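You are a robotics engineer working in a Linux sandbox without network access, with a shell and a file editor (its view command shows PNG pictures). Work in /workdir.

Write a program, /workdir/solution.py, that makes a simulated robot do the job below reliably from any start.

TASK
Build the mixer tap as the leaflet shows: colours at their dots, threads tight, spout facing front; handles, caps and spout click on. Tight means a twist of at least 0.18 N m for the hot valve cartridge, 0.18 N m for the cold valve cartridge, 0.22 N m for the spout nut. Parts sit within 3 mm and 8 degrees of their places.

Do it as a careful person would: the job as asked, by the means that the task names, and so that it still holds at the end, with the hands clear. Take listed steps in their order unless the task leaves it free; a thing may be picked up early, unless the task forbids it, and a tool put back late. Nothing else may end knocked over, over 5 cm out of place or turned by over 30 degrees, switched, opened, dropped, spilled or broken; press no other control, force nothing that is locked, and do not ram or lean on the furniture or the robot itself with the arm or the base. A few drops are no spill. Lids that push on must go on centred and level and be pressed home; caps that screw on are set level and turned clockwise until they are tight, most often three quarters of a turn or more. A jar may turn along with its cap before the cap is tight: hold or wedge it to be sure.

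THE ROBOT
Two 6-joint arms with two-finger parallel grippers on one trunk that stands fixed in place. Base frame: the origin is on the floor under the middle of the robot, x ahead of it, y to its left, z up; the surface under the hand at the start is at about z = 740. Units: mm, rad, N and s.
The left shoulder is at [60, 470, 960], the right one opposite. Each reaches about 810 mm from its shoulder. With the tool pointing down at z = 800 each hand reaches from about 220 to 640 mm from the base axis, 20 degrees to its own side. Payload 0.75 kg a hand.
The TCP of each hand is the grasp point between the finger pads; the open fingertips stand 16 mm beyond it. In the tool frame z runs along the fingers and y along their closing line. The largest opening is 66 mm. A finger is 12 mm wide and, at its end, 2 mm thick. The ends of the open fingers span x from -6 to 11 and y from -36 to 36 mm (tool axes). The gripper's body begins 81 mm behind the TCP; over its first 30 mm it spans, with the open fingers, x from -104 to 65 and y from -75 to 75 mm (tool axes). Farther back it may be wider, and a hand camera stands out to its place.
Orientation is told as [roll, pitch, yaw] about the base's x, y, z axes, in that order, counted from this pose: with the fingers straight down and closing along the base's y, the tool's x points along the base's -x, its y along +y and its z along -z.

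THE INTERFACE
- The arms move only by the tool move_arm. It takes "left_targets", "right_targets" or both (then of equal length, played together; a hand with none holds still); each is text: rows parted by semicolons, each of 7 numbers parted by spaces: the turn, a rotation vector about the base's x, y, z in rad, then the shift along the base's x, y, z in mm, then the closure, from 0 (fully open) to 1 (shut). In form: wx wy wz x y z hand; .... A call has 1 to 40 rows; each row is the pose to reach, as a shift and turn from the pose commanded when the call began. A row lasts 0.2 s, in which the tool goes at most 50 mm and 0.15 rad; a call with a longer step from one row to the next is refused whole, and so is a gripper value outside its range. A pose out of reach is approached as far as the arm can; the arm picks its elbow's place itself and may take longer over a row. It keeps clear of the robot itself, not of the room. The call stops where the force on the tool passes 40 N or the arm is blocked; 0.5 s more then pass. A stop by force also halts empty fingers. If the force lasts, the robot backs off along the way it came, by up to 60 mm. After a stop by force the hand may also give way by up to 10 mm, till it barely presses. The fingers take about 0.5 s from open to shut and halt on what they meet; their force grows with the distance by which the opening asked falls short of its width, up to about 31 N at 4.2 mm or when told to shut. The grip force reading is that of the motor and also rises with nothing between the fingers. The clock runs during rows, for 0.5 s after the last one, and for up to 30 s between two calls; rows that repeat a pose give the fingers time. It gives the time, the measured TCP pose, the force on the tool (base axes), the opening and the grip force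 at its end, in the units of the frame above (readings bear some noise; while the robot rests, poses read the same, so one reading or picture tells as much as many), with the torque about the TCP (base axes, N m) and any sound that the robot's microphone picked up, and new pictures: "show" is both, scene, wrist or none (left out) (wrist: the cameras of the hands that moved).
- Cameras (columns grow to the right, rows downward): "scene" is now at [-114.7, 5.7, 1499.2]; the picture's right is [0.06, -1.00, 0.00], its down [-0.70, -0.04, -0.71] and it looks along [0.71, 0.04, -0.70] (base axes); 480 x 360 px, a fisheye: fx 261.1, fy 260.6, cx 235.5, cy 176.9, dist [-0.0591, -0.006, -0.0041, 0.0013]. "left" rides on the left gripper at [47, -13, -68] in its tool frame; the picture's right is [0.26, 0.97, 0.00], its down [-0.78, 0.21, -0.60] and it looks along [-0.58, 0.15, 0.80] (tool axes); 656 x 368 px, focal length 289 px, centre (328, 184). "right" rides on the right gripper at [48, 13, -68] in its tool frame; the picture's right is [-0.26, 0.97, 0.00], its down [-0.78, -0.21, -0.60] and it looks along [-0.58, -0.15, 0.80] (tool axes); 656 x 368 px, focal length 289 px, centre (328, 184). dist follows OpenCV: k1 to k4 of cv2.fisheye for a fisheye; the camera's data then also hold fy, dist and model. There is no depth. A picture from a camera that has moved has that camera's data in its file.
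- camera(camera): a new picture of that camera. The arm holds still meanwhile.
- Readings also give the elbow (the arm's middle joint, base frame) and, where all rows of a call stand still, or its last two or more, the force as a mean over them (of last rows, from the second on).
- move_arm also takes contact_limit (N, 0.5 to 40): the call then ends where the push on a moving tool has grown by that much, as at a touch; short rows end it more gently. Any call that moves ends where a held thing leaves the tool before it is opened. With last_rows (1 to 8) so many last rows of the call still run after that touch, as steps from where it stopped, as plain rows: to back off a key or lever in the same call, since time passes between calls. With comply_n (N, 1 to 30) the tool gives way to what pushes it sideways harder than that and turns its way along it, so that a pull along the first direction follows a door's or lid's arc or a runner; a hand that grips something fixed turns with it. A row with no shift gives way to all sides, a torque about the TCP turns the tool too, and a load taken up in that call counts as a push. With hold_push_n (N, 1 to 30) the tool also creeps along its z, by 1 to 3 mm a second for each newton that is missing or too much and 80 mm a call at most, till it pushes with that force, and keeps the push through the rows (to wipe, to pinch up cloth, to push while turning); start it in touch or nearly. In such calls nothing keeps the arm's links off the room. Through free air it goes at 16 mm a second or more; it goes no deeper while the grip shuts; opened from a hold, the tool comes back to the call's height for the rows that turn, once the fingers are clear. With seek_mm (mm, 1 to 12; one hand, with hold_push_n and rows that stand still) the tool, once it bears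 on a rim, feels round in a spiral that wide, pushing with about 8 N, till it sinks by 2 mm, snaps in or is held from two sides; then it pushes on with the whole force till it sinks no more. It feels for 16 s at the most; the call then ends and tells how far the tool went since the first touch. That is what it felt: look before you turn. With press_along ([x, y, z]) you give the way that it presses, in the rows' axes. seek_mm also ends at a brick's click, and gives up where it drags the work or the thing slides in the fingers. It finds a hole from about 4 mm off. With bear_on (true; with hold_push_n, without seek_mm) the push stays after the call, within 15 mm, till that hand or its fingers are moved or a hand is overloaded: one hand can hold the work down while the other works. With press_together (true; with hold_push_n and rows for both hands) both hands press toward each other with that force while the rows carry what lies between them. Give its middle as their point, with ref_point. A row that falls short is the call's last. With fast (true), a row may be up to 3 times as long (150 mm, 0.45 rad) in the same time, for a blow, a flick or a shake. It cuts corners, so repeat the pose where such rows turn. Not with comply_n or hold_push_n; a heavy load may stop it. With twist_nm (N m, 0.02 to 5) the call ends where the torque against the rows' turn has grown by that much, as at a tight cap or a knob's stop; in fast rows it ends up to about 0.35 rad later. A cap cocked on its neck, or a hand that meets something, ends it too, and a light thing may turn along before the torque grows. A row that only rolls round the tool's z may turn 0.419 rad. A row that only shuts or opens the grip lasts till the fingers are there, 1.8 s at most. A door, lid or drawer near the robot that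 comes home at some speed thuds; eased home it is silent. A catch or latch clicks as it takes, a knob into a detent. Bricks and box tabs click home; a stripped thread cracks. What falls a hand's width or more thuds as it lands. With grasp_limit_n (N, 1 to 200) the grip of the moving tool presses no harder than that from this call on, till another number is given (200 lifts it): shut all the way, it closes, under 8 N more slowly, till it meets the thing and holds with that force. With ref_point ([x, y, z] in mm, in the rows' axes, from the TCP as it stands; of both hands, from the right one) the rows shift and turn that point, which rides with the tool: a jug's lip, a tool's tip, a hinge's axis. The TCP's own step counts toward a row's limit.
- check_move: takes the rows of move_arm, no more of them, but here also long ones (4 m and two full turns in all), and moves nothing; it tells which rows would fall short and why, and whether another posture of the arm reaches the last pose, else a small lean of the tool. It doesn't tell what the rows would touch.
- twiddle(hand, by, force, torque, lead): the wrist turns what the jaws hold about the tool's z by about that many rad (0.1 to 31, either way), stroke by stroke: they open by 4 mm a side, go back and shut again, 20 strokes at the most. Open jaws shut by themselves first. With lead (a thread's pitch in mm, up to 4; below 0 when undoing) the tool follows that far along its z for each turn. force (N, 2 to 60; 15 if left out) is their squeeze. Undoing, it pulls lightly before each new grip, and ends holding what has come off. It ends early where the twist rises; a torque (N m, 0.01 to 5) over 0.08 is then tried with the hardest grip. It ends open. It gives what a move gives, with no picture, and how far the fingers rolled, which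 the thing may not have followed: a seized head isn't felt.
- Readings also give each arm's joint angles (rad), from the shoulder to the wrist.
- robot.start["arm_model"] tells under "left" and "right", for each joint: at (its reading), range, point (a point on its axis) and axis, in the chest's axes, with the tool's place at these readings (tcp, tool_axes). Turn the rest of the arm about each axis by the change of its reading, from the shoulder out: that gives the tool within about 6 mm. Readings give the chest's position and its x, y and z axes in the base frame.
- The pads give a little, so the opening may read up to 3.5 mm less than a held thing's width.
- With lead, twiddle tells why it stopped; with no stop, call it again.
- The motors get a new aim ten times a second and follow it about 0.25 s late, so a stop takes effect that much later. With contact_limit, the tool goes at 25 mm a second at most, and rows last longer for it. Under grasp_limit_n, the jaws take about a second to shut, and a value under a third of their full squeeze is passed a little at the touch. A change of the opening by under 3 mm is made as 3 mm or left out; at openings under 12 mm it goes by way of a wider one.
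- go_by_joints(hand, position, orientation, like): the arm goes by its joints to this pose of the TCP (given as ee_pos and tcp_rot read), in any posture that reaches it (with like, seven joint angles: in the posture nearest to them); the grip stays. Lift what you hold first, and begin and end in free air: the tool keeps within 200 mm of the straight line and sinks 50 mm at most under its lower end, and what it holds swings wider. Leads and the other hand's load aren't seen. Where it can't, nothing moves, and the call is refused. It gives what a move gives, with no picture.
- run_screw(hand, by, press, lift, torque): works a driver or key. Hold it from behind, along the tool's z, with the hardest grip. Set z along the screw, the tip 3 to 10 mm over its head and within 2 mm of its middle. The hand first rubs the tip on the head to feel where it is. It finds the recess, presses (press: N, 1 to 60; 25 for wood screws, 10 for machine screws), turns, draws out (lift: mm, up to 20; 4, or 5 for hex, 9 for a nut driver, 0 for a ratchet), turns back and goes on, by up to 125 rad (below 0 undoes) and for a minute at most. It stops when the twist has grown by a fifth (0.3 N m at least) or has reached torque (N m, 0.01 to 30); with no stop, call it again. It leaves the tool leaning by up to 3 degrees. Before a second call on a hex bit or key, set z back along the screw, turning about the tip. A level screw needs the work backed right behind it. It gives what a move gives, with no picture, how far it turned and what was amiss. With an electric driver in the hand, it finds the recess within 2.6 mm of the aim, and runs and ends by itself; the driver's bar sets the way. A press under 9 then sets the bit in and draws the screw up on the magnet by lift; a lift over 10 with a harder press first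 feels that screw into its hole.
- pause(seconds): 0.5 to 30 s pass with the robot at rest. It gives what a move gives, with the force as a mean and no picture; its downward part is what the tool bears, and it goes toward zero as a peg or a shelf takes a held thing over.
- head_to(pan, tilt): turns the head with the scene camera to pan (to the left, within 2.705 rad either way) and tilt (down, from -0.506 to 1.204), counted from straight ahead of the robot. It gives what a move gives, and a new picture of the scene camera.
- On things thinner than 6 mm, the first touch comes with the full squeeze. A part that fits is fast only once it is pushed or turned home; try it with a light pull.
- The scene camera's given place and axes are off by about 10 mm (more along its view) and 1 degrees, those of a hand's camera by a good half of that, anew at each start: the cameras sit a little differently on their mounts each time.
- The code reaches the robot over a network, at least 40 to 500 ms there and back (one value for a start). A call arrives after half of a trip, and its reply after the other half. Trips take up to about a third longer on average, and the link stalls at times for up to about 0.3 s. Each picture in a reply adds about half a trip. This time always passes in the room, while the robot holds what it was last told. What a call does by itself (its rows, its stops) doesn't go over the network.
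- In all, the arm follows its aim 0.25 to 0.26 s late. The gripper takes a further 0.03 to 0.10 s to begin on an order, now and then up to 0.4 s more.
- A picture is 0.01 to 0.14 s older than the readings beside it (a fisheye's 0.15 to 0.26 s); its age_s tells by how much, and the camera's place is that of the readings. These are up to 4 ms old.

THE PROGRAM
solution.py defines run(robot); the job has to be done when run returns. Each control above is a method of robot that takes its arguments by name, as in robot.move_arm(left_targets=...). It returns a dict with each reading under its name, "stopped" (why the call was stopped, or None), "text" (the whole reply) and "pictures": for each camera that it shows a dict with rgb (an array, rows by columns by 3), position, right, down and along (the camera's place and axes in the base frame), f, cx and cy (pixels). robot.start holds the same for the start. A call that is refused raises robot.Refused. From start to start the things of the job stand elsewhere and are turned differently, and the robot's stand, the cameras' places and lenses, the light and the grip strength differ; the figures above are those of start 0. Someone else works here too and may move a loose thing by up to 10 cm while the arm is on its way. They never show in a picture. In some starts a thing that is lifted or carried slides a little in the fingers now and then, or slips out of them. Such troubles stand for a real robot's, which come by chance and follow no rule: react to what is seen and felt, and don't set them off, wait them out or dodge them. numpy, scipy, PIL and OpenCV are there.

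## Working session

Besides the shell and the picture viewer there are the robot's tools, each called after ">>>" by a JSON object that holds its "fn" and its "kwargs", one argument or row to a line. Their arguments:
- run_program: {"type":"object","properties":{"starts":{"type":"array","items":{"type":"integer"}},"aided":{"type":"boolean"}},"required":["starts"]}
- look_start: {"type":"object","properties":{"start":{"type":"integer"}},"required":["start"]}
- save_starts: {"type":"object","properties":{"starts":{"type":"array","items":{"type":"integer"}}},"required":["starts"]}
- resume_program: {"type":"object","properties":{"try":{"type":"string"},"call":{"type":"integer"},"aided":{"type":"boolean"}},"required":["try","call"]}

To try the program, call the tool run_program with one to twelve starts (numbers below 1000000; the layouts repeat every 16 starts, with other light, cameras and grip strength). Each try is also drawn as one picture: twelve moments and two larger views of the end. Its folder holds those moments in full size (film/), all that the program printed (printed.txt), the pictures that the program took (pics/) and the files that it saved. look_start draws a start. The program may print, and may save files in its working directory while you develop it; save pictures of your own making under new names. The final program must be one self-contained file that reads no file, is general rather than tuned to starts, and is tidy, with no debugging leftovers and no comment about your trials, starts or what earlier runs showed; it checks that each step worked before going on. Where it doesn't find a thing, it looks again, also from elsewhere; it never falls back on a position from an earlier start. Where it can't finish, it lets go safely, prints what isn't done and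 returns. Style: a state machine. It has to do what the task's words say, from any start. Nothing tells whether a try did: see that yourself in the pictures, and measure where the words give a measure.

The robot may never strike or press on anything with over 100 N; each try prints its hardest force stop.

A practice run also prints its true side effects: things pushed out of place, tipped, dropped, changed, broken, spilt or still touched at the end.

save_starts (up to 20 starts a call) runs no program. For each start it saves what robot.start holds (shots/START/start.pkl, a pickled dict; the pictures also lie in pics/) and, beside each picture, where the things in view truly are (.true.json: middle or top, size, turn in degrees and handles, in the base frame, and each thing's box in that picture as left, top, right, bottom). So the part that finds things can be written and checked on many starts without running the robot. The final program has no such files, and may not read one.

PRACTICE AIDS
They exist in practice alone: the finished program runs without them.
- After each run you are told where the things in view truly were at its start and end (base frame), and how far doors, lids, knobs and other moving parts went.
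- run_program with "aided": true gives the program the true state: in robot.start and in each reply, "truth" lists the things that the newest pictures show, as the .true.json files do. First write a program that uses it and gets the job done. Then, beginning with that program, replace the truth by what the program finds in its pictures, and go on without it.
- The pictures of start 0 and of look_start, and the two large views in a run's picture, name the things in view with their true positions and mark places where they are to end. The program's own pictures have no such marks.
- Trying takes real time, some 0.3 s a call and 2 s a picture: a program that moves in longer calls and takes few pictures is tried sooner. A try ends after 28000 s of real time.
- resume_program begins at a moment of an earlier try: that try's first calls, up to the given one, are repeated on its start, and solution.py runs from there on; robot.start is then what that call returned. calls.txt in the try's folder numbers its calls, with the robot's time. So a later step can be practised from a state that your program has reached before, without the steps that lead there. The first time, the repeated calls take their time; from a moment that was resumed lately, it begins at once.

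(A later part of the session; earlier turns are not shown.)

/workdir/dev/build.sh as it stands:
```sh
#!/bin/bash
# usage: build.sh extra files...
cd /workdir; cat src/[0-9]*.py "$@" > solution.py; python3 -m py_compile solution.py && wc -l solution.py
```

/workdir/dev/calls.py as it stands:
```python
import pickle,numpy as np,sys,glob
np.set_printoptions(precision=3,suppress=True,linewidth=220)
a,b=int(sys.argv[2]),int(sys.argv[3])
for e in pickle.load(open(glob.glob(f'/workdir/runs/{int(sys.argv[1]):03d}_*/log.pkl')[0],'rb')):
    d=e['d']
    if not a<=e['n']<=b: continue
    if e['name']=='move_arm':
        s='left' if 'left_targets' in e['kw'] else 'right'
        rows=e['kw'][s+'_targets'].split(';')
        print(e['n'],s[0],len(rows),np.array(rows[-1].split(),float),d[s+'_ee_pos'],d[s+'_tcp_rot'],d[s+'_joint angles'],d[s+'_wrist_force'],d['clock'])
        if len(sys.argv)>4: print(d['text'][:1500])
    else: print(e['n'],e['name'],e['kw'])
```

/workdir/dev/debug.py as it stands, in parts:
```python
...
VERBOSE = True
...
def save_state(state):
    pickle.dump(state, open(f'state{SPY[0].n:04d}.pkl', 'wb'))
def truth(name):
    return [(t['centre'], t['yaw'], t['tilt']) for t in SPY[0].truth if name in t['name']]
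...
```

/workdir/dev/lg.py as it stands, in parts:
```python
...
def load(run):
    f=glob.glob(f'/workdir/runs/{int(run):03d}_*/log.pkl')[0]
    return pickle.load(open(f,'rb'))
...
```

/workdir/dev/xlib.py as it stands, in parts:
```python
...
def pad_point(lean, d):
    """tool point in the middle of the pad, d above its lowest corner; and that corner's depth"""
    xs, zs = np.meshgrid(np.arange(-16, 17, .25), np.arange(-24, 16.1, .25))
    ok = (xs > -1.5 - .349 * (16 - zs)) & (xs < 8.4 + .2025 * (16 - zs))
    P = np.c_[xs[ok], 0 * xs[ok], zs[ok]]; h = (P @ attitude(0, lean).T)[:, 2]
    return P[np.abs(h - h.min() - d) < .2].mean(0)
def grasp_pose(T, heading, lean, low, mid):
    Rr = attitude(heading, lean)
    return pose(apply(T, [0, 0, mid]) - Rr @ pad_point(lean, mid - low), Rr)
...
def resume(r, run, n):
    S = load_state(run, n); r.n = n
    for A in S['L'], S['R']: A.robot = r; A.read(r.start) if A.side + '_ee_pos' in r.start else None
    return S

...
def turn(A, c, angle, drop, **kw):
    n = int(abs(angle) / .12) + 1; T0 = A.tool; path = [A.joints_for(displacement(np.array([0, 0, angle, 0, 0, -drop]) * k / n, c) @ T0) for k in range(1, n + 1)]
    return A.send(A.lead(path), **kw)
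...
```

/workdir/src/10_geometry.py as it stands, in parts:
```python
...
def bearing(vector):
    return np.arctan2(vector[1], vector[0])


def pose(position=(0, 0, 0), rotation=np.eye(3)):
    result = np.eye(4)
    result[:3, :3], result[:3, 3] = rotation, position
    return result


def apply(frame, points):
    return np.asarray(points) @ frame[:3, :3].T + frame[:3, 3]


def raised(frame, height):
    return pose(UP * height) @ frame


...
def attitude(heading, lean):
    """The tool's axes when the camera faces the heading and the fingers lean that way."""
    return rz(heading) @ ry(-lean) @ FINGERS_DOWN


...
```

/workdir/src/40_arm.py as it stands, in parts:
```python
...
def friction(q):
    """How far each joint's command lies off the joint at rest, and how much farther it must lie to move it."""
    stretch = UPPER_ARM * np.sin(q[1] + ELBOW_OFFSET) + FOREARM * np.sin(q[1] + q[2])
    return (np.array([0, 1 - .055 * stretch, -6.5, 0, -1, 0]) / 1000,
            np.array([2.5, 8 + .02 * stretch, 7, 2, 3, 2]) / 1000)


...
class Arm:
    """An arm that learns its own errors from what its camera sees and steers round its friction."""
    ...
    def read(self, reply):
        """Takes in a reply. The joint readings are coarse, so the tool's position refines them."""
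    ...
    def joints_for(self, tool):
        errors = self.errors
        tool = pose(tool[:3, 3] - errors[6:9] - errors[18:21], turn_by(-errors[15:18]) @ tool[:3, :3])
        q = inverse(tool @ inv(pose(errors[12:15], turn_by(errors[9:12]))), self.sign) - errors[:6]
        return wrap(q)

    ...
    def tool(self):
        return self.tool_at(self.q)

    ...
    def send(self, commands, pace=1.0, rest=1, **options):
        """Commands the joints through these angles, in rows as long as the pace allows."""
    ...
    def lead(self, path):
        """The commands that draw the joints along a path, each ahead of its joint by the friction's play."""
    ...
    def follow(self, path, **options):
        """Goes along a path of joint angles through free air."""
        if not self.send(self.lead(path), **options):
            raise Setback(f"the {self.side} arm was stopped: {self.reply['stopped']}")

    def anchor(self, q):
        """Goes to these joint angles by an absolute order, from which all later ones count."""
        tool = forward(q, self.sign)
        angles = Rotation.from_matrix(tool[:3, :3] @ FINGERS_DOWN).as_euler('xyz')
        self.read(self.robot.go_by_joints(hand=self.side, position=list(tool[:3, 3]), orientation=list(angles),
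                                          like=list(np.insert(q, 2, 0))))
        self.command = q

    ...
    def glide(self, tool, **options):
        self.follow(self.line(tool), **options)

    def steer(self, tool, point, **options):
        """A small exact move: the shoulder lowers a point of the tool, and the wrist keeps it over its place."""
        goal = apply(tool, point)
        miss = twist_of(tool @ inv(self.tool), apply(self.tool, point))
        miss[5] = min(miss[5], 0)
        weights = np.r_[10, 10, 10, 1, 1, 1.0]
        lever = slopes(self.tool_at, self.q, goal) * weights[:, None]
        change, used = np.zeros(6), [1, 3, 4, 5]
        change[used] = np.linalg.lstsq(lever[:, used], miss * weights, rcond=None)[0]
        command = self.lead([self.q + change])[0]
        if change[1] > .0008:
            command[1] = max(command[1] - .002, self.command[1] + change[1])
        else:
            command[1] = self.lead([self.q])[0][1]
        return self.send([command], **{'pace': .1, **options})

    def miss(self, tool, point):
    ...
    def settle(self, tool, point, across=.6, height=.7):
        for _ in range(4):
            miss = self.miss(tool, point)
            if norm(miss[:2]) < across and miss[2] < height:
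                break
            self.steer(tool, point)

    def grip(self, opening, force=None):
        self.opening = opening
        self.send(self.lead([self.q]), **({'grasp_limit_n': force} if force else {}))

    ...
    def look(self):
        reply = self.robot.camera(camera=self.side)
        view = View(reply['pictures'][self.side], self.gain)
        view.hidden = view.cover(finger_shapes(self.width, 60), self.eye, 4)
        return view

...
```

```bash
cd /workdir; head -48 runs/022*/printed.txt | grep -v 'come\|fit' | cut -c1-150; python3 dev/sh.py 22 -c 6 -s .5 --crop 350,150,950,736
```

```text
red cap at [372.82 298.41 740.  ]
    end [-0.51 -0.15 -0.12] ang [ 0.03  0.57 -0.04] 333
width 17.8
    end [-0.05 -0.55 -2.16] ang [-0.3   0.29  0.05] 344
  [344] hover off [-0.05 -0.55  1.84] tilt 0.4 lag [  0. -26.  -7.  -5.   3.   0.] F [ 3.1 -2.2  0.7] [ 0.02  0.1  -0.01] w 17.8
  [346] z1 off [-0.09 -0.32  1.5 ] tilt 0.2 lag [-1. -9. -7. -2. -1. -0.] F [-4.8  2.5  0.1] [-0.06 -0.13 -0.02] w 17.8
  [347] z-2 off [ 0.36 -0.16  0.51] tilt 0.2 lag [ 1. -4. -6. -3. -5.  3.] F [-1.8  0.   1.5] [0.04 0.13 0.02] w 17.8
[([491.0, 225.0, 862.0], -151.0, 1)]
  [349] F4 off [-0.87  0.66 -3.07] tilt 0.6 lag [-1. -5.  0.  2.  2. -1.] F [ 2.8 -1.   2.5] [ 0.08  0.04 -0.05] w 17.8
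  [350] F7 off [-0.91  0.48 -4.54] tilt 0.5 lag [-1. -0. -1.  2.  9. -0.] F [ 5.1 -2.   5.9] [0.05 0.09 0.02] w 17.8
  [351] F10 off [-1.    0.48 -4.64] tilt 0.5 lag [-1.  5.  3.  2.  9. -1.] F [ 1.3 -1.6  6.6] [ 0.02  0.01 -0.01] w 17.8
  [352] ~~ heard: snap
  [352] F15 off [-0.39  0.37 -5.8 ] tilt 0.4 lag [-1. 12. 10.  2. 12. -1.] F [ 3.5 -1.8 12.7] [ 0.02 -0.15  0.02] w 17.8
   TEXT ["left joints allow a turn about the tool's z of: [2.793, -3.142]", 'heard: snap']
[([490.0, 226.0, 856.0], -151.0, 1)]
    red cap at [ -0.15  76.05 109.68] tilt 0.6 0.69
[([490.0, 226.0, 856.0], -151.0, 0)]
ring at [431.57 333.96 739.95]
    end [-0.37  0.27  0.28] ang [0.4  0.25 0.19] 362
width 32.4
    end [-0.05 -0.21 -2.22] ang [ 0.24  0.29 -0.19] 370
  [370] hover off [-0.05 -0.21  3.78] tilt 0.4 lag [-0. -6. -7. -2.  6.  5.] F [-3.5  1.6  0.8] [-0.06 -0.09  0.  ] w 32.2
  [372] z4 off [ 1.09 -0.54  7.38] tilt 1.4 lag [  0. -29.   7.  -0. -12.   5.] F [-5.1  3.7 -0.8] [-0.01 -0.05  0.  ] w 32.2
    ring at [ 0.04  0.04 57.35] tilt 1.5 0.93
22 (1172, 1800, 3)
```

View /workdir/pics/m.png

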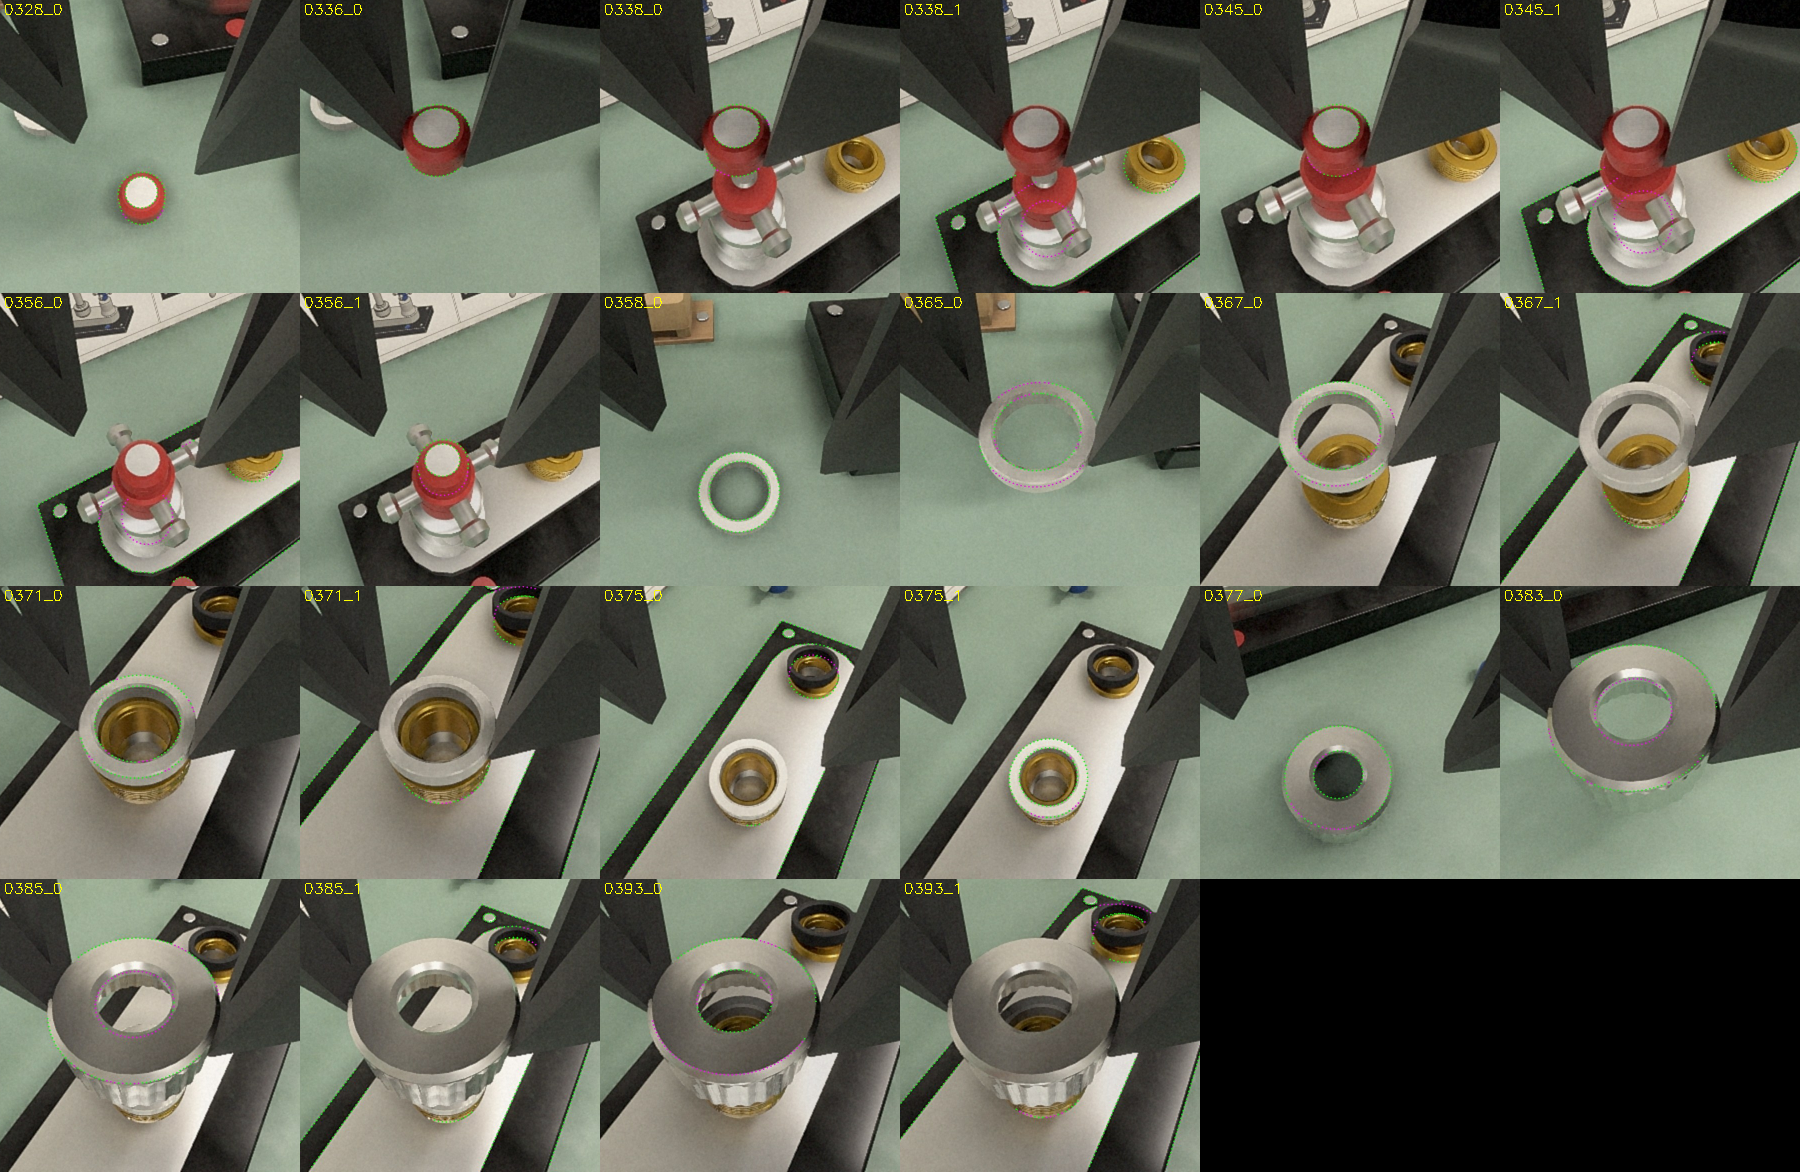

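```bash
cd /workdir; python3 dev/calls.py 22 367 373;python3 dev/calls.py 22 386 399
```

```text
367 camera {'camera': 'left'}
368 l 2 [-0.002 -0.007 -0.002  2.745 -3.122 -7.293  1.   ] [489.1, 144.6, 833.8] [-0.009, 0.016, -1.201] [0.649, 0.799, 0.0, 1.086, 0.0, 1.274, -0.552] [-7.2, 4.8, -0.1] 504.4
369 l 3 [ 0.008  0.01   0.003 -0.814  2.284 -7.797  1.   ] [490.2, 143.7, 830.4] [-0.005, 0.011, -1.201] [0.649, 0.806, 0.0, 1.086, 0.0, 1.262, -0.552] [1.8, -0.9, 2.6] 505.6
370 l 3 [ 0.008  0.01   0.    -1.461  1.123 -6.133  1.   ] [489.4, 145.3, 822.0] [-0.009, 0.024, -1.203] [0.649, 0.82, 0.0, 1.087, -0.005, 1.26, -0.553] [-3.5, 1.6, 0.8] 506.9
371 camera {'camera': 'left'}
372 l 4 [-0.016 -0.018 -0.     2.102 -2.187 11.892  1.   ] [490.2, 145.1, 825.8] [-0.011, 0.026, -1.203] [0.649, 0.82, 0.0, 1.073, -0.005, 1.276, -0.553] [-5.1, 3.7, -0.8] 508.6
373 l 2 [-0.002 -0.002 -0.004  1.456 -0.829  3.875  0.242] [490.2, 145.1, 826.8] [-0.012, 0.028, -1.203] [0.649, 0.82, 0.0, 1.07, -0.005, 1.281, -0.553] [-4.7, 3.3, -2.1] 509.6
386 l 3 [-0.069 -0.046  0.002  5.158 -1.843  8.212  1.   ] [492.4, 143.2, 834.0] [-0.025, -0.028, -1.204] [0.634, 0.792, 0.0, 1.1, 0.038, 1.241, -0.583] [8.9, -6.5, -3.2] 528.9
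387 l 6 [  0.023   0.037   0.001  -2.928   0.531 -22.381   1.   ] [491.8, 143.3, 833.5] [-0.028, -0.03, -1.201] [0.634, 0.792, 0.0, 1.103, 0.042, 1.239, -0.583] [-3.5, 3.5, 0.2] 530.7
388 l 2 [-0.002 -0.004 -0.     1.1   -0.245 -3.961  1.   ] [492.5, 143.1, 831.5] [-0.028, -0.03, -1.201] [0.634, 0.796, 0.0, 1.103, 0.042, 1.234, -0.583] [-4.0, 2.2, 0.6] 531.8
389 l 2 [ 0.002  0.008  0.    -1.356  0.533 -1.028  1.   ] [490.5, 143.8, 828.7] [-0.037, -0.021, -1.201] [0.634, 0.803, 0.0, 1.1, 0.044, 1.244, -0.583] [-8.0, 5.9, 0.1] 532.8
390 l 4 [-0.01  -0.022 -0.001  3.429 -1.593  9.481  1.   ] [492.8, 143.0, 828.8] [-0.03, -0.026, -1.201] [0.634, 0.803, 0.0, 1.1, 0.04, 1.234, -0.583] [0.4, -0.9, -0.6] 534.2
391 l 2 [ 0.001  0.007  0.001 -1.415  0.074  0.132  1.   ] [492.8, 143.0, 828.8] [-0.03, -0.026, -1.201] [0.634, 0.803, 0.0, 1.1, 0.04, 1.234, -0.583] [-1.3, 0.6, -1.5] 535.3
392 l 2 [ 0.  0. -0.  0.  0.  0.  1.] [492.7, 142.9, 828.9] [-0.03, -0.026, -1.201] [0.634, 0.803, 0.0, 1.1, 0.04, 1.234, -0.583] [-0.6, -0.4, -1.7] 536.3
393 camera {'camera': 'left'}
394 l 2 [ 0.012  0.005 -0.002 -1.     2.271 -0.037  1.   ] [491.6, 144.0, 829.1] [-0.032, -0.021, -1.201] [0.634, 0.803, 0.0, 1.098, 0.038, 1.241, -0.581] [1.6, -0.9, -2.2] 537.7
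395 l 4 [  0.01    0.016   0.001  -1.77    0.816 -11.834   1.   ] [491.1, 144.4, 828.0] [-0.033, -0.016, -1.201] [0.634, 0.803, 0.0, 1.1, 0.038, 1.244, -0.581] [-0.8, 0.4, 0.9] 539.1
396 l 3 [-0.001 -0.001  0.     0.593 -0.395 -5.289  1.   ] [491.7, 143.8, 824.3] [-0.032, -0.02, -1.201] [0.634, 0.81, 0.0, 1.1, 0.037, 1.234, -0.581] [0.0, 0.2, 1.7] 540.4
397 l 2 [ 0.007  0.007 -0.    -1.182  0.827 -4.333  1.   ] [490.2, 145.0, 817.9] [-0.038, -0.007, -1.201] [0.634, 0.822, 0.0, 1.1, 0.038, 1.236, -0.581] [-5.1, 3.5, 0.2] 541.4
398 l 2 [-0.006 -0.006  0.     1.494 -1.039 -0.738  1.   ] [490.3, 144.9, 817.9] [-0.038, -0.007, -1.201] [0.634, 0.822, 0.0, 1.1, 0.038, 1.236, -0.581] [-9.1, 6.0, 2.3] 542.5
399 l 2 [ 0.002  0.002  0.    -0.102  0.087 -3.793  1.   ] [490.4, 144.9, 817.8] [-0.039, -0.007, -1.203] [0.634, 0.822, 0.0, 1.098, 0.038, 1.236, -0.581] [-8.0, 5.3, 7.0] 543.5
```

```bash
cd /workdir; cat > dev/t17.py <<'EOF'
import pickle,glob,numpy as np
np.set_printoptions(precision=1,suppress=True,linewidth=220)
for f in sorted(glob.glob('/workdir/runs/017*/D.pkl')):
    D=pickle.load(open(f,'rb'))
    for s,tag,q0,c0,q,c in D:
        if tag in('park',): print(s[0],tag,'q',q[:3].round(2).tolist(),'dq',1e3*(q-q0),'lag0',1e3*(c0-q0))
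EOF
python3 dev/t17.py; cat > dev/e5.py <<'EOF'
def main(r):
    L, R = Arm(r, 'left'), Arm(r, 'right'); A = L
    R.anchor(R.joints_for(pose([280, -400, 950], attitude(0, 0))))
    for p, h in (([490, 150, 850], -1.2), ([450, 260, 850], -.5)):
        T = pose(p, attitude(h, 0)); A.anchor(A.joints_for(raised(T, 50))); A.glide(T); A.send(A.lead([A.q]))
        for k in range(14):
            q0 = A.q; d = (1 if k % 2 == 0 else -1) * (.016 if k else .008)
            A.send([A.command + [0, d, 0, 0, 0, 0]], pace=(.1, .03, 1)[k % 3])
            print(k, np.round(1e3 * (A.q - q0), 1), np.round(1e3 * (A.command - A.q)), A.force)
EOF
dev/build.sh dev/debug.py dev/xlib.py dev/e5.py
```

```text
l park q [0.79, 0.84, 0.93] dq [-0.  -0.1  0.6  0.  -0.3  0. ] lag0 [  1.2  -3.8 -11.4  -0.1   5.4   1.4]
l park q [0.66, 0.46, 1.66] dq [-0.4  0.3  5.   2.2 -3.1 -1. ] lag0 [-2.1 -7.   2.2 -0.5 -4.5  0.1]
l park q [0.64, 0.3, 1.91] dq [ 0.5  0.5  2.4  2.3 -3.4 -2. ] lag0 [ -1.8  -1.6   1.5  10.1  -4.5 -10.5]
l park q [0.82, 0.26, 2.09] dq [-0.7  0.2  0.7 -3.  -4.6  4. ] lag0 [-2.7 -1.3  1.9 -4.2 -8.6  3.7]
r park q [0.49, 0.17, 1.81] dq [-0.4  0.5  0.3 -0.9  1.4 -0. ] lag0 [-1.2 -1.4 -5.  -0.4  2.4  0.2]
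r park q [0.33, -0.01, 1.91] dq [-0.6 -0.6  3.9  0.8 -5.7 -0. ] lag0 [ 0.2  1.   0.6  0.3 -6.8 -0.7]
r park q [0.96, 0.26, 1.62] dq [-1.7 -0.2  2.2  3.1 -1.8 -4. ] lag0 [-1.8 -8.9  1.1  0.6 -7.3  1.2]
r park q [0.2, 0.01, 1.94] dq [-3.2  0.1  2.9  0.3 -2.1  0. ] lag0 [-3.4 -0.5 -1.2 -3.5 -5.4  3.7]
l park q [0.59, 0.74, 1.11] dq [-0.1 -0.5  1.4 -4.  -0.3  0. ] lag0 [-2.  -7.4  0.9 -2.2 -2.7  1.7]
l park q [0.74, 0.42, 1.72] dq [ 0.4  1.1  3.1  0.1 -5.2  0. ] lag0 [ 2.4 -4.2  1.6 -4.8 -7.5 10.3]
l park q [0.73, 0.52, 1.55] dq [ 0.2  1.1  3.   0.  -3.4 -0. ] lag0 [ 1.4 -2.2 -1.1 -2.5 -1.6  2.9]
l park q [0.95, 0.72, 1.14] dq [-0.1  0.2  0.3 -2.1  0.1  0. ] lag0 [-0.  -7.6  3.7 -1.9 -5.4  4.4]
r park q [0.86, 0.54, 1.13] dq [-0.2  0.4 10.5 -0.1 -7.8 -0. ] lag0 [ 0.7 -6.5  4.8  1.7 -5.9  0.3]
r park q [0.28, -0.12, 2.18] dq [ -4.7   0.5   1.6  14.1  -3.8 -16. ] lag0 [ -7.4  -1.1   4.5  13.4 -10.3 -16.5]
r park q [0.82, 0.09, 1.84] dq [-0.1  0.4  2.4 -0.1 -2.9 -7. ] lag0 [ 3.  -5.1  6.6  3.9 -9.  -5.4]
r park q [0.32, -0.24, 2.29] dq [-0.2 -0.1  1.7  3.  -0.1 -4. ] lag0 [-1.5  2.6  0.9 10.5 -1.9 -9.1]
821 solution.py
```

>>> {"fn": "run_program", "kwargs": {
  "starts": [4],
  "aided": true
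}}

```text
start 4: the program ran to its end; ended at 52 s after 35 calls; force stops 0; side effects: none; picture: runs/023_start4/film.png
truly, at the start (base frame, mm): valve seal middle [309.0, 134.0, 743.0], turned 67.0 degrees; chrome shroud middle [427.0, 458.0, 759.0], turned 64.0 degrees; valve seal middle [604.0, 140.0, 743.0], turned -167.0 degrees; chrome shroud middle [441.0, -91.0, 759.0], turned 30.0 degrees; nylon gland ring middle [432.0, 334.0, 743.0], turned -37.0 degrees; spout nut middle [353.0, 205.0, 750.0], turned -152.0 degrees; swan neck spout middle [539.0, -160.0, 835.0], turned -90.0 degrees; hot valve cartridge middle [406.0, 89.0, 753.0], turned 13.0 degrees; cold valve cartridge middle [610.0, 436.0, 753.0], turned 131.0 degrees; hot cross handle middle [316.0, 438.0, 755.0], turned 5.0 degrees; cold cross handle middle [574.0, -44.0, 755.0], turned 0.0 degrees; hot index cap middle [373.0, 299.0, 746.0], turned -135.0 degrees; cold index cap middle [369.0, 101.0, 746.0], turned 8.0 degrees
truly, at the end (base frame, mm): valve seal middle [309.0, 134.0, 743.0], turned 67.0 degrees; chrome shroud middle [427.0, 458.0, 759.0], turned 64.0 degrees; valve seal middle [604.0, 140.0, 743.0], turned -167.0 degrees; chrome shroud middle [441.0, -91.0, 759.0], turned 30.0 degrees; nylon gland ring middle [432.0, 334.0, 743.0], turned -37.0 degrees; spout nut middle [353.0, 205.0, 750.0], turned -152.0 degrees; swan neck spout middle [539.0, -160.0, 835.0], turned -90.0 degrees; hot valve cartridge middle [406.0, 89.0, 753.0], turned 13.0 degrees; cold valve cartridge middle [610.0, 436.0, 753.0], turned 131.0 degrees; hot cross handle middle [316.0, 438.0, 755.0], turned 5.0 degrees; cold cross handle middle [574.0, -44.0, 755.0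], turned 0.0 degrees; hot index cap middle [373.0, 299.0, 746.0], turned -135.0 degrees; cold index cap middle [369.0, 101.0, 746.0], turned 8.0 degrees; leaflet middle [759.0, 165.0, 873.0], turned -88.0 degrees
0 [-0.2  0.4  0.2  1.9 -3.1  0. ] [ -0. -21.   2.  -0.  -4.  -0.] [-1.6  0.9  0.2]
1 [-0.2 -0.3  6.2 -0.1 -5.6 -0. ] [ -0. -37.  -5.  -0.   2.   0.] [ 6.8 -5.5 -0.9]
2 [-0.5 -0.3  3.3 -2.2 -1.6  2. ] [  0. -20.  -8.   2.   4.  -2.] [ 1.1  0.1 -0.6]
3 [ 0.8 -0.9 -0.4  3.3  5.1  0. ] [ -0. -36.  -7.  -1.  -1.  -2.] [-0.7 -0.2 -1.1]
4 [ 0.3  0.1 -0.1 -2.9 -2.1 -0. ] [ -1. -20.  -7.   2.   1.  -2.] [-2.   1.7 -0.6]
5 [ 0.1 -0.2  0.5  0.  -2.5  0. ] [ -1. -35.  -8.   2.   3.  -2.] [ 2.4 -3.1 -2. ]
6 [-0.5 -0.6 -4.3  1.8  9.1 -0. ] [ -0. -19.  -4.  -0.  -6.  -2.] [-6.8  6.3 -0.6]
7 [ 0.4  0.6 -5.3  0.1 -4.7  0. ] [ -1. -35.   2.  -0.  -1.  -2.] [ 5.1 -3.9 -0.2]
8 [ 0.3 -0.7  1.8  0.1 -1.9 -0. ] [ -1. -19.  -0.  -0.   1.  -2.] [-0.5 -0.3  0.5]
9 [-0.4  0.   1.2 -0.1  1.3 -0. ] [ -0. -35.  -1.  -0.  -1.  -2.] [ 0.4 -1.1 -1.7]
10 [-0.7  0.   5.5 -0.2  0.4  0. ] [  0. -19.  -7.   0.  -1.  -2.] [-5.2  3.9 -0.6]
11 [ 0.2  0.2  1.5  0.1 -3.5 -0. ] [  0. -35.  -8.   0.   2.  -2.] [ 6.8 -5.5 -1.4]
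12 [ 0.1 -0.7  0.9 -2.   0.1 -0. ] [  0. -18.  -9.   2.   2.  -2.] [-2.9  1.5  0.9]
13 [ 0.  -0.3 -1.4  3.   5.6  0. ] [ -0. -34.  -8.  -1.  -3.  -2.] [ 3.8 -2.8 -0.3]
0 [-0.1  0.2 -0.9 -0.  -0.   0. ] [ -1. -15.  -7.  -0.  -3.   0.] [ 0.2  0.4 -0.2]
1 [-0.1 -0.1 -2.1 -0.  -0.   0. ] [ -1. -31.  -4.  -0.  -3.   0.] [ 1.6 -0.8 -1.4]
2 [-0.1 -0.1  0.1 -0.  -1.9  0. ] [ -1. -15.  -5.  -0.  -1.   0.] [ 0.5 -1.3  0.2]
3 [-0.2 -0.4 -0.  -0.1  2.1  0. ] [ -0. -30.  -5.  -0.  -3.  -0.] [ 2.  -1.3 -1.4]
4 [-0.1 -1.1  1.4 -0.  -4.8 -0. ] [ -0. -13.  -6.  -0.   1.   0.] [ 1.8 -0.1  0.7]
5 [ 0.  -0.1  0.3  0.   0.3  0. ] [ -0. -29.  -6.  -0.   1.  -0.] [ 1.8 -1.1 -1.3]
6 [-0.1 -0.1  0.3 -0.   5.2  0. ] [ -0. -13.  -7.  -0.  -4.  -0.] [-5.   2.7  0. ]
7 [-0.2  0.4 -3.4 -0.1 -2.7  0. ] [ -0. -29.  -3.  -0.  -1.  -0.] [-1.   0.6 -2.3]
8 [ 0.  -0.1 -0.6  0.   2.6 -0. ] [ -0. -13.  -3.  -0.  -4.   0.] [-4.3  2.9 -0.6]
9 [ 0.5 -0.1 -2.8  0.2  2.2  0. ] [ -1. -29.   0.  -0.  -6.  -0.] [-0.3  0.4 -1.1]
10 [-0.   0.1  1.  -0.  -3.   0. ] [ -1. -13.  -1.  -0.  -3.  -0.] [-1.8  0.8  0.2]
11 [-0.1 -0.   5.4 -0.  -7.4  0. ] [ -0. -29.  -6.  -0.   4.  -0.] [ 5.8 -1.3 -0.8]
12 [ 0.2 -0.4  1.2  0.1  5.3 -0. ] [ -1. -13.  -7.  -0.  -1.   0.] [-2.6  2.1 -0.5]
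13 [-0.1  0.  -1.3 -0.  -0.2  0. ] [ -1. -29.  -6.  -0.  -1.   0.] [ 0.   0.1 -1.3]
real 28 cpu 1 calls 35
```

```bash
cd /workdir; python3 - <<'EOF'
s=open('src/40_arm.py').read()
s=s.replace("""        else:
            command[1] = self.lead([self.q])[0][1]
""","""        else:
            command[1] = min(self.command[1], self.q[1] + friction(self.q)[0][1] + .012)
""")
open('src/40_arm.py','w').write(s)
EOF
cat > dev/e4.py <<'EOF'
def main(r):
    global VERBOSE; VERBOSE = False
    S = resume(r, 22, 400); L, R, B = S['L'], S['R'], S['B']
    C = pose(apply(B, [0, 0, 53.8])); c = C[:3, 3]; h = 1.3; tight = 0
    for stroke in range(5):
        L.grip(60); L.glide(raised(L.tool, 6)); h0 = bearing(-L.tool[:3, 0]); h0 = h0 - 2 * np.pi if h0 > h else h0
        L.follow([L.joints_for(raised(grasp_pose(C, a, 0, 9, 14), 6)) for a in np.linspace(h0, h, 14)]); G = grasp_pose(C, h, 0, 9, 14); L.settle(G, pad_point(0, 5))
        L.grip(0, 200); q0 = L.q[5]; save_state(S)
        for k in range(1, 11):
            turn(L, c, -.4, .13, rest=2); lag = round(1e3 * (L.command - L.q)[5]); print(f'[{r.n}] {q0 - L.q[5]:.2f}', L.tool[2, 3].round(1), lag, L.torque[2], L.width, end=' | ' if k % 3 else '\n')
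            tight += lag < -30
            if tight > 2: break
        L.look(); print(truth('spout nut'), truth('gland'))
        if tight > 2: break
        C = raised(C, -1.2)
    save_state(S)
EOF
dev/build.sh dev/debug.py dev/xlib.py dev/e4.py
```

```text
828 solution.py
```

>>> {"fn": "resume_program", "kwargs": {
  "try": "022_start4",
  "call": 400,
  "aided": true
}}

```text
start 4: the program ran to its end; ended at 722 s after 96 calls; force stops 0; side effects: hk gland is still touched; picture: runs/024_start4/film.png
truly, at the start (base frame, mm): valve seal middle [309.0, 134.0, 743.0], turned 67.0 degrees; chrome shroud middle [427.0, 458.0, 759.0], turned 64.0 degrees; valve seal middle [604.0, 140.0, 743.0], turned -167.0 degrees; chrome shroud middle [441.0, -91.0, 759.0], turned 30.0 degrees; nylon gland ring middle [432.0, 334.0, 743.0], turned -37.0 degrees; spout nut middle [353.0, 205.0, 750.0], turned -152.0 degrees; swan neck spout middle [539.0, -160.0, 835.0], turned -90.0 degrees; hot valve cartridge middle [406.0, 89.0, 753.0], turned 13.0 degrees; cold valve cartridge middle [610.0, 436.0, 753.0], turned 131.0 degrees; hot cross handle middle [316.0, 438.0, 755.0], turned 5.0 degrees; cold cross handle middle [574.0, -44.0, 755.0], turned 0.0 degrees; hot index cap middle [373.0, 299.0, 746.0], turned -135.0 degrees; cold index cap middle [369.0, 101.0, 746.0], turned 8.0 degrees
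truly, at the end (base frame, mm): chrome shroud middle [491.0, 226.0, 801.0], turned 37.0 degrees; valve seal middle [492.0, 73.0, 792.0], turned -177.0 degrees; chrome shroud middle [441.0, -91.0, 759.0], turned 30.0 degrees; nylon gland ring middle [489.0, 150.0, 801.0], turned -121.0 degrees; spout nut middle [490.0, 150.0, 799.0], turned 131.0 degrees; swan neck spout middle [539.0, -160.0, 835.0], turned -90.0 degrees; cold valve cartridge middle [610.0, 436.0, 753.0], turned 131.0 degrees; hot cross handle middle [490.0, 226.0, 841.0], turned -13.0 degrees; cold cross handle middle [574.0, -44.0, 755.0], turned 0.0 degrees; cold index cap middle [369.0, 101.0, 746.0], turned 8.0 degrees; leaflet middle [759.0, 165.0, 873.0], turned -88.0 degrees
[409] 0.40 822.3 -2 0.0 42.2 | [410] 0.79 825.0 -6 0.01 42.2 | [411] 1.18 825.2 -9 0.04 42.2
[412] 1.58 826.3 -5 0.03 42.2 | [413] 1.98 825.7 -1 0.01 42.2 | [414] 2.38 825.2 1 0.02 42.2
[415] 2.78 825.1 -5 0.0 42.2 | [416] 3.18 822.6 -1 -0.01 42.2 | [417] 3.58 820.3 2 0.0 42.0
[418] 3.98 819.9 -4 0.06 42.0 | [([490.0, 150.0, 804.0], -49.0, 0)] [([489.0, 150.0, 801.0], -121.0, 0)]
[429] 0.39 817.2 -9 0.08 43.2 | [430] 0.79 817.0 -6 0.04 43.2 | [431] 1.19 816.9 -11 0.06 43.2
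[432] 1.59 816.6 -3 0.04 43.2 | [433] 1.99 816.5 -4 0.07 43.2 | [434] 2.39 816.7 -3 0.08 43.2
[435] 2.78 816.4 -5 0.09 43.2 | [436] 3.18 816.6 -1 0.08 43.2 | [437] 3.57 816.3 -8 0.08 43.2
[438] 3.96 816.2 -10 0.06 43.2 | [([490.0, 150.0, 803.0], 84.0, 0)] [([489.0, 150.0, 801.0], -121.0, 0)]
[448] 0.40 815.1 -6 0.04 42.5 | [449] 0.80 815.2 -5 0.05 42.5 | [450] 1.19 815.2 -4 0.07 42.5
[451] 1.58 815.1 -7 0.06 42.5 | [452] 1.97 815.1 -9 0.08 42.5 | [453] 2.37 815.0 -4 0.06 42.5
[454] 2.76 814.9 -6 0.05 42.2 | [455] 3.16 814.7 -7 0.1 42.2 | [456] 3.55 814.4 -6 0.07 42.2
[457] 3.94 814.3 -10 0.1 42.2 | [([490.0, 150.0, 802.0], -140.0, 0)] [([489.0, 150.0, 801.0], -121.0, 0)]
[468] 0.40 814.0 -7 0.05 43.2 | [469] 0.79 814.0 -4 0.0 43.2 | [470] 1.19 813.9 -5 0.04 43.2
[471] 1.58 813.8 -5 0.05 43.2 | [472] 1.97 813.9 -6 0.08 43.2 | [473] 2.36 813.7 -5 0.01 43.2
[474] 2.76 813.6 -6 0.03 43.2 | [475] 3.15 813.5 -12 0.07 43.2 | [476] 3.55 813.2 -7 0.04 43.2
[477] 3.95 813.2 -4 0.03 43.2 | [([490.0, 150.0, 801.0], -6.0, 0)] [([489.0, 150.0, 801.0], -121.0, 0)]
[486] 0.40 813.8 -4 0.03 42.7 | [487] 0.79 813.8 -6 0.06 42.7 | [488] 1.19 813.7 -3 0.04 42.7
[489] 1.59 813.8 0 0.03 42.7 | [490] 1.99 813.7 -9 0.1 42.5 | [491] 2.38 813.5 -4 0.03 42.5
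[492] 2.78 813.4 -6 0.05 42.2 | [493] 3.18 813.3 -4 0.08 42.2 | [494] 3.58 813.2 -3 0.04 42.2
[495] 3.97 813.2 -8 0.01 42.2 | [([490.0, 150.0, 799.0], 131.0, 0)] [([489.0, 150.0, 801.0], -121.0, 0)]
real 154 cpu 1 calls 496
```

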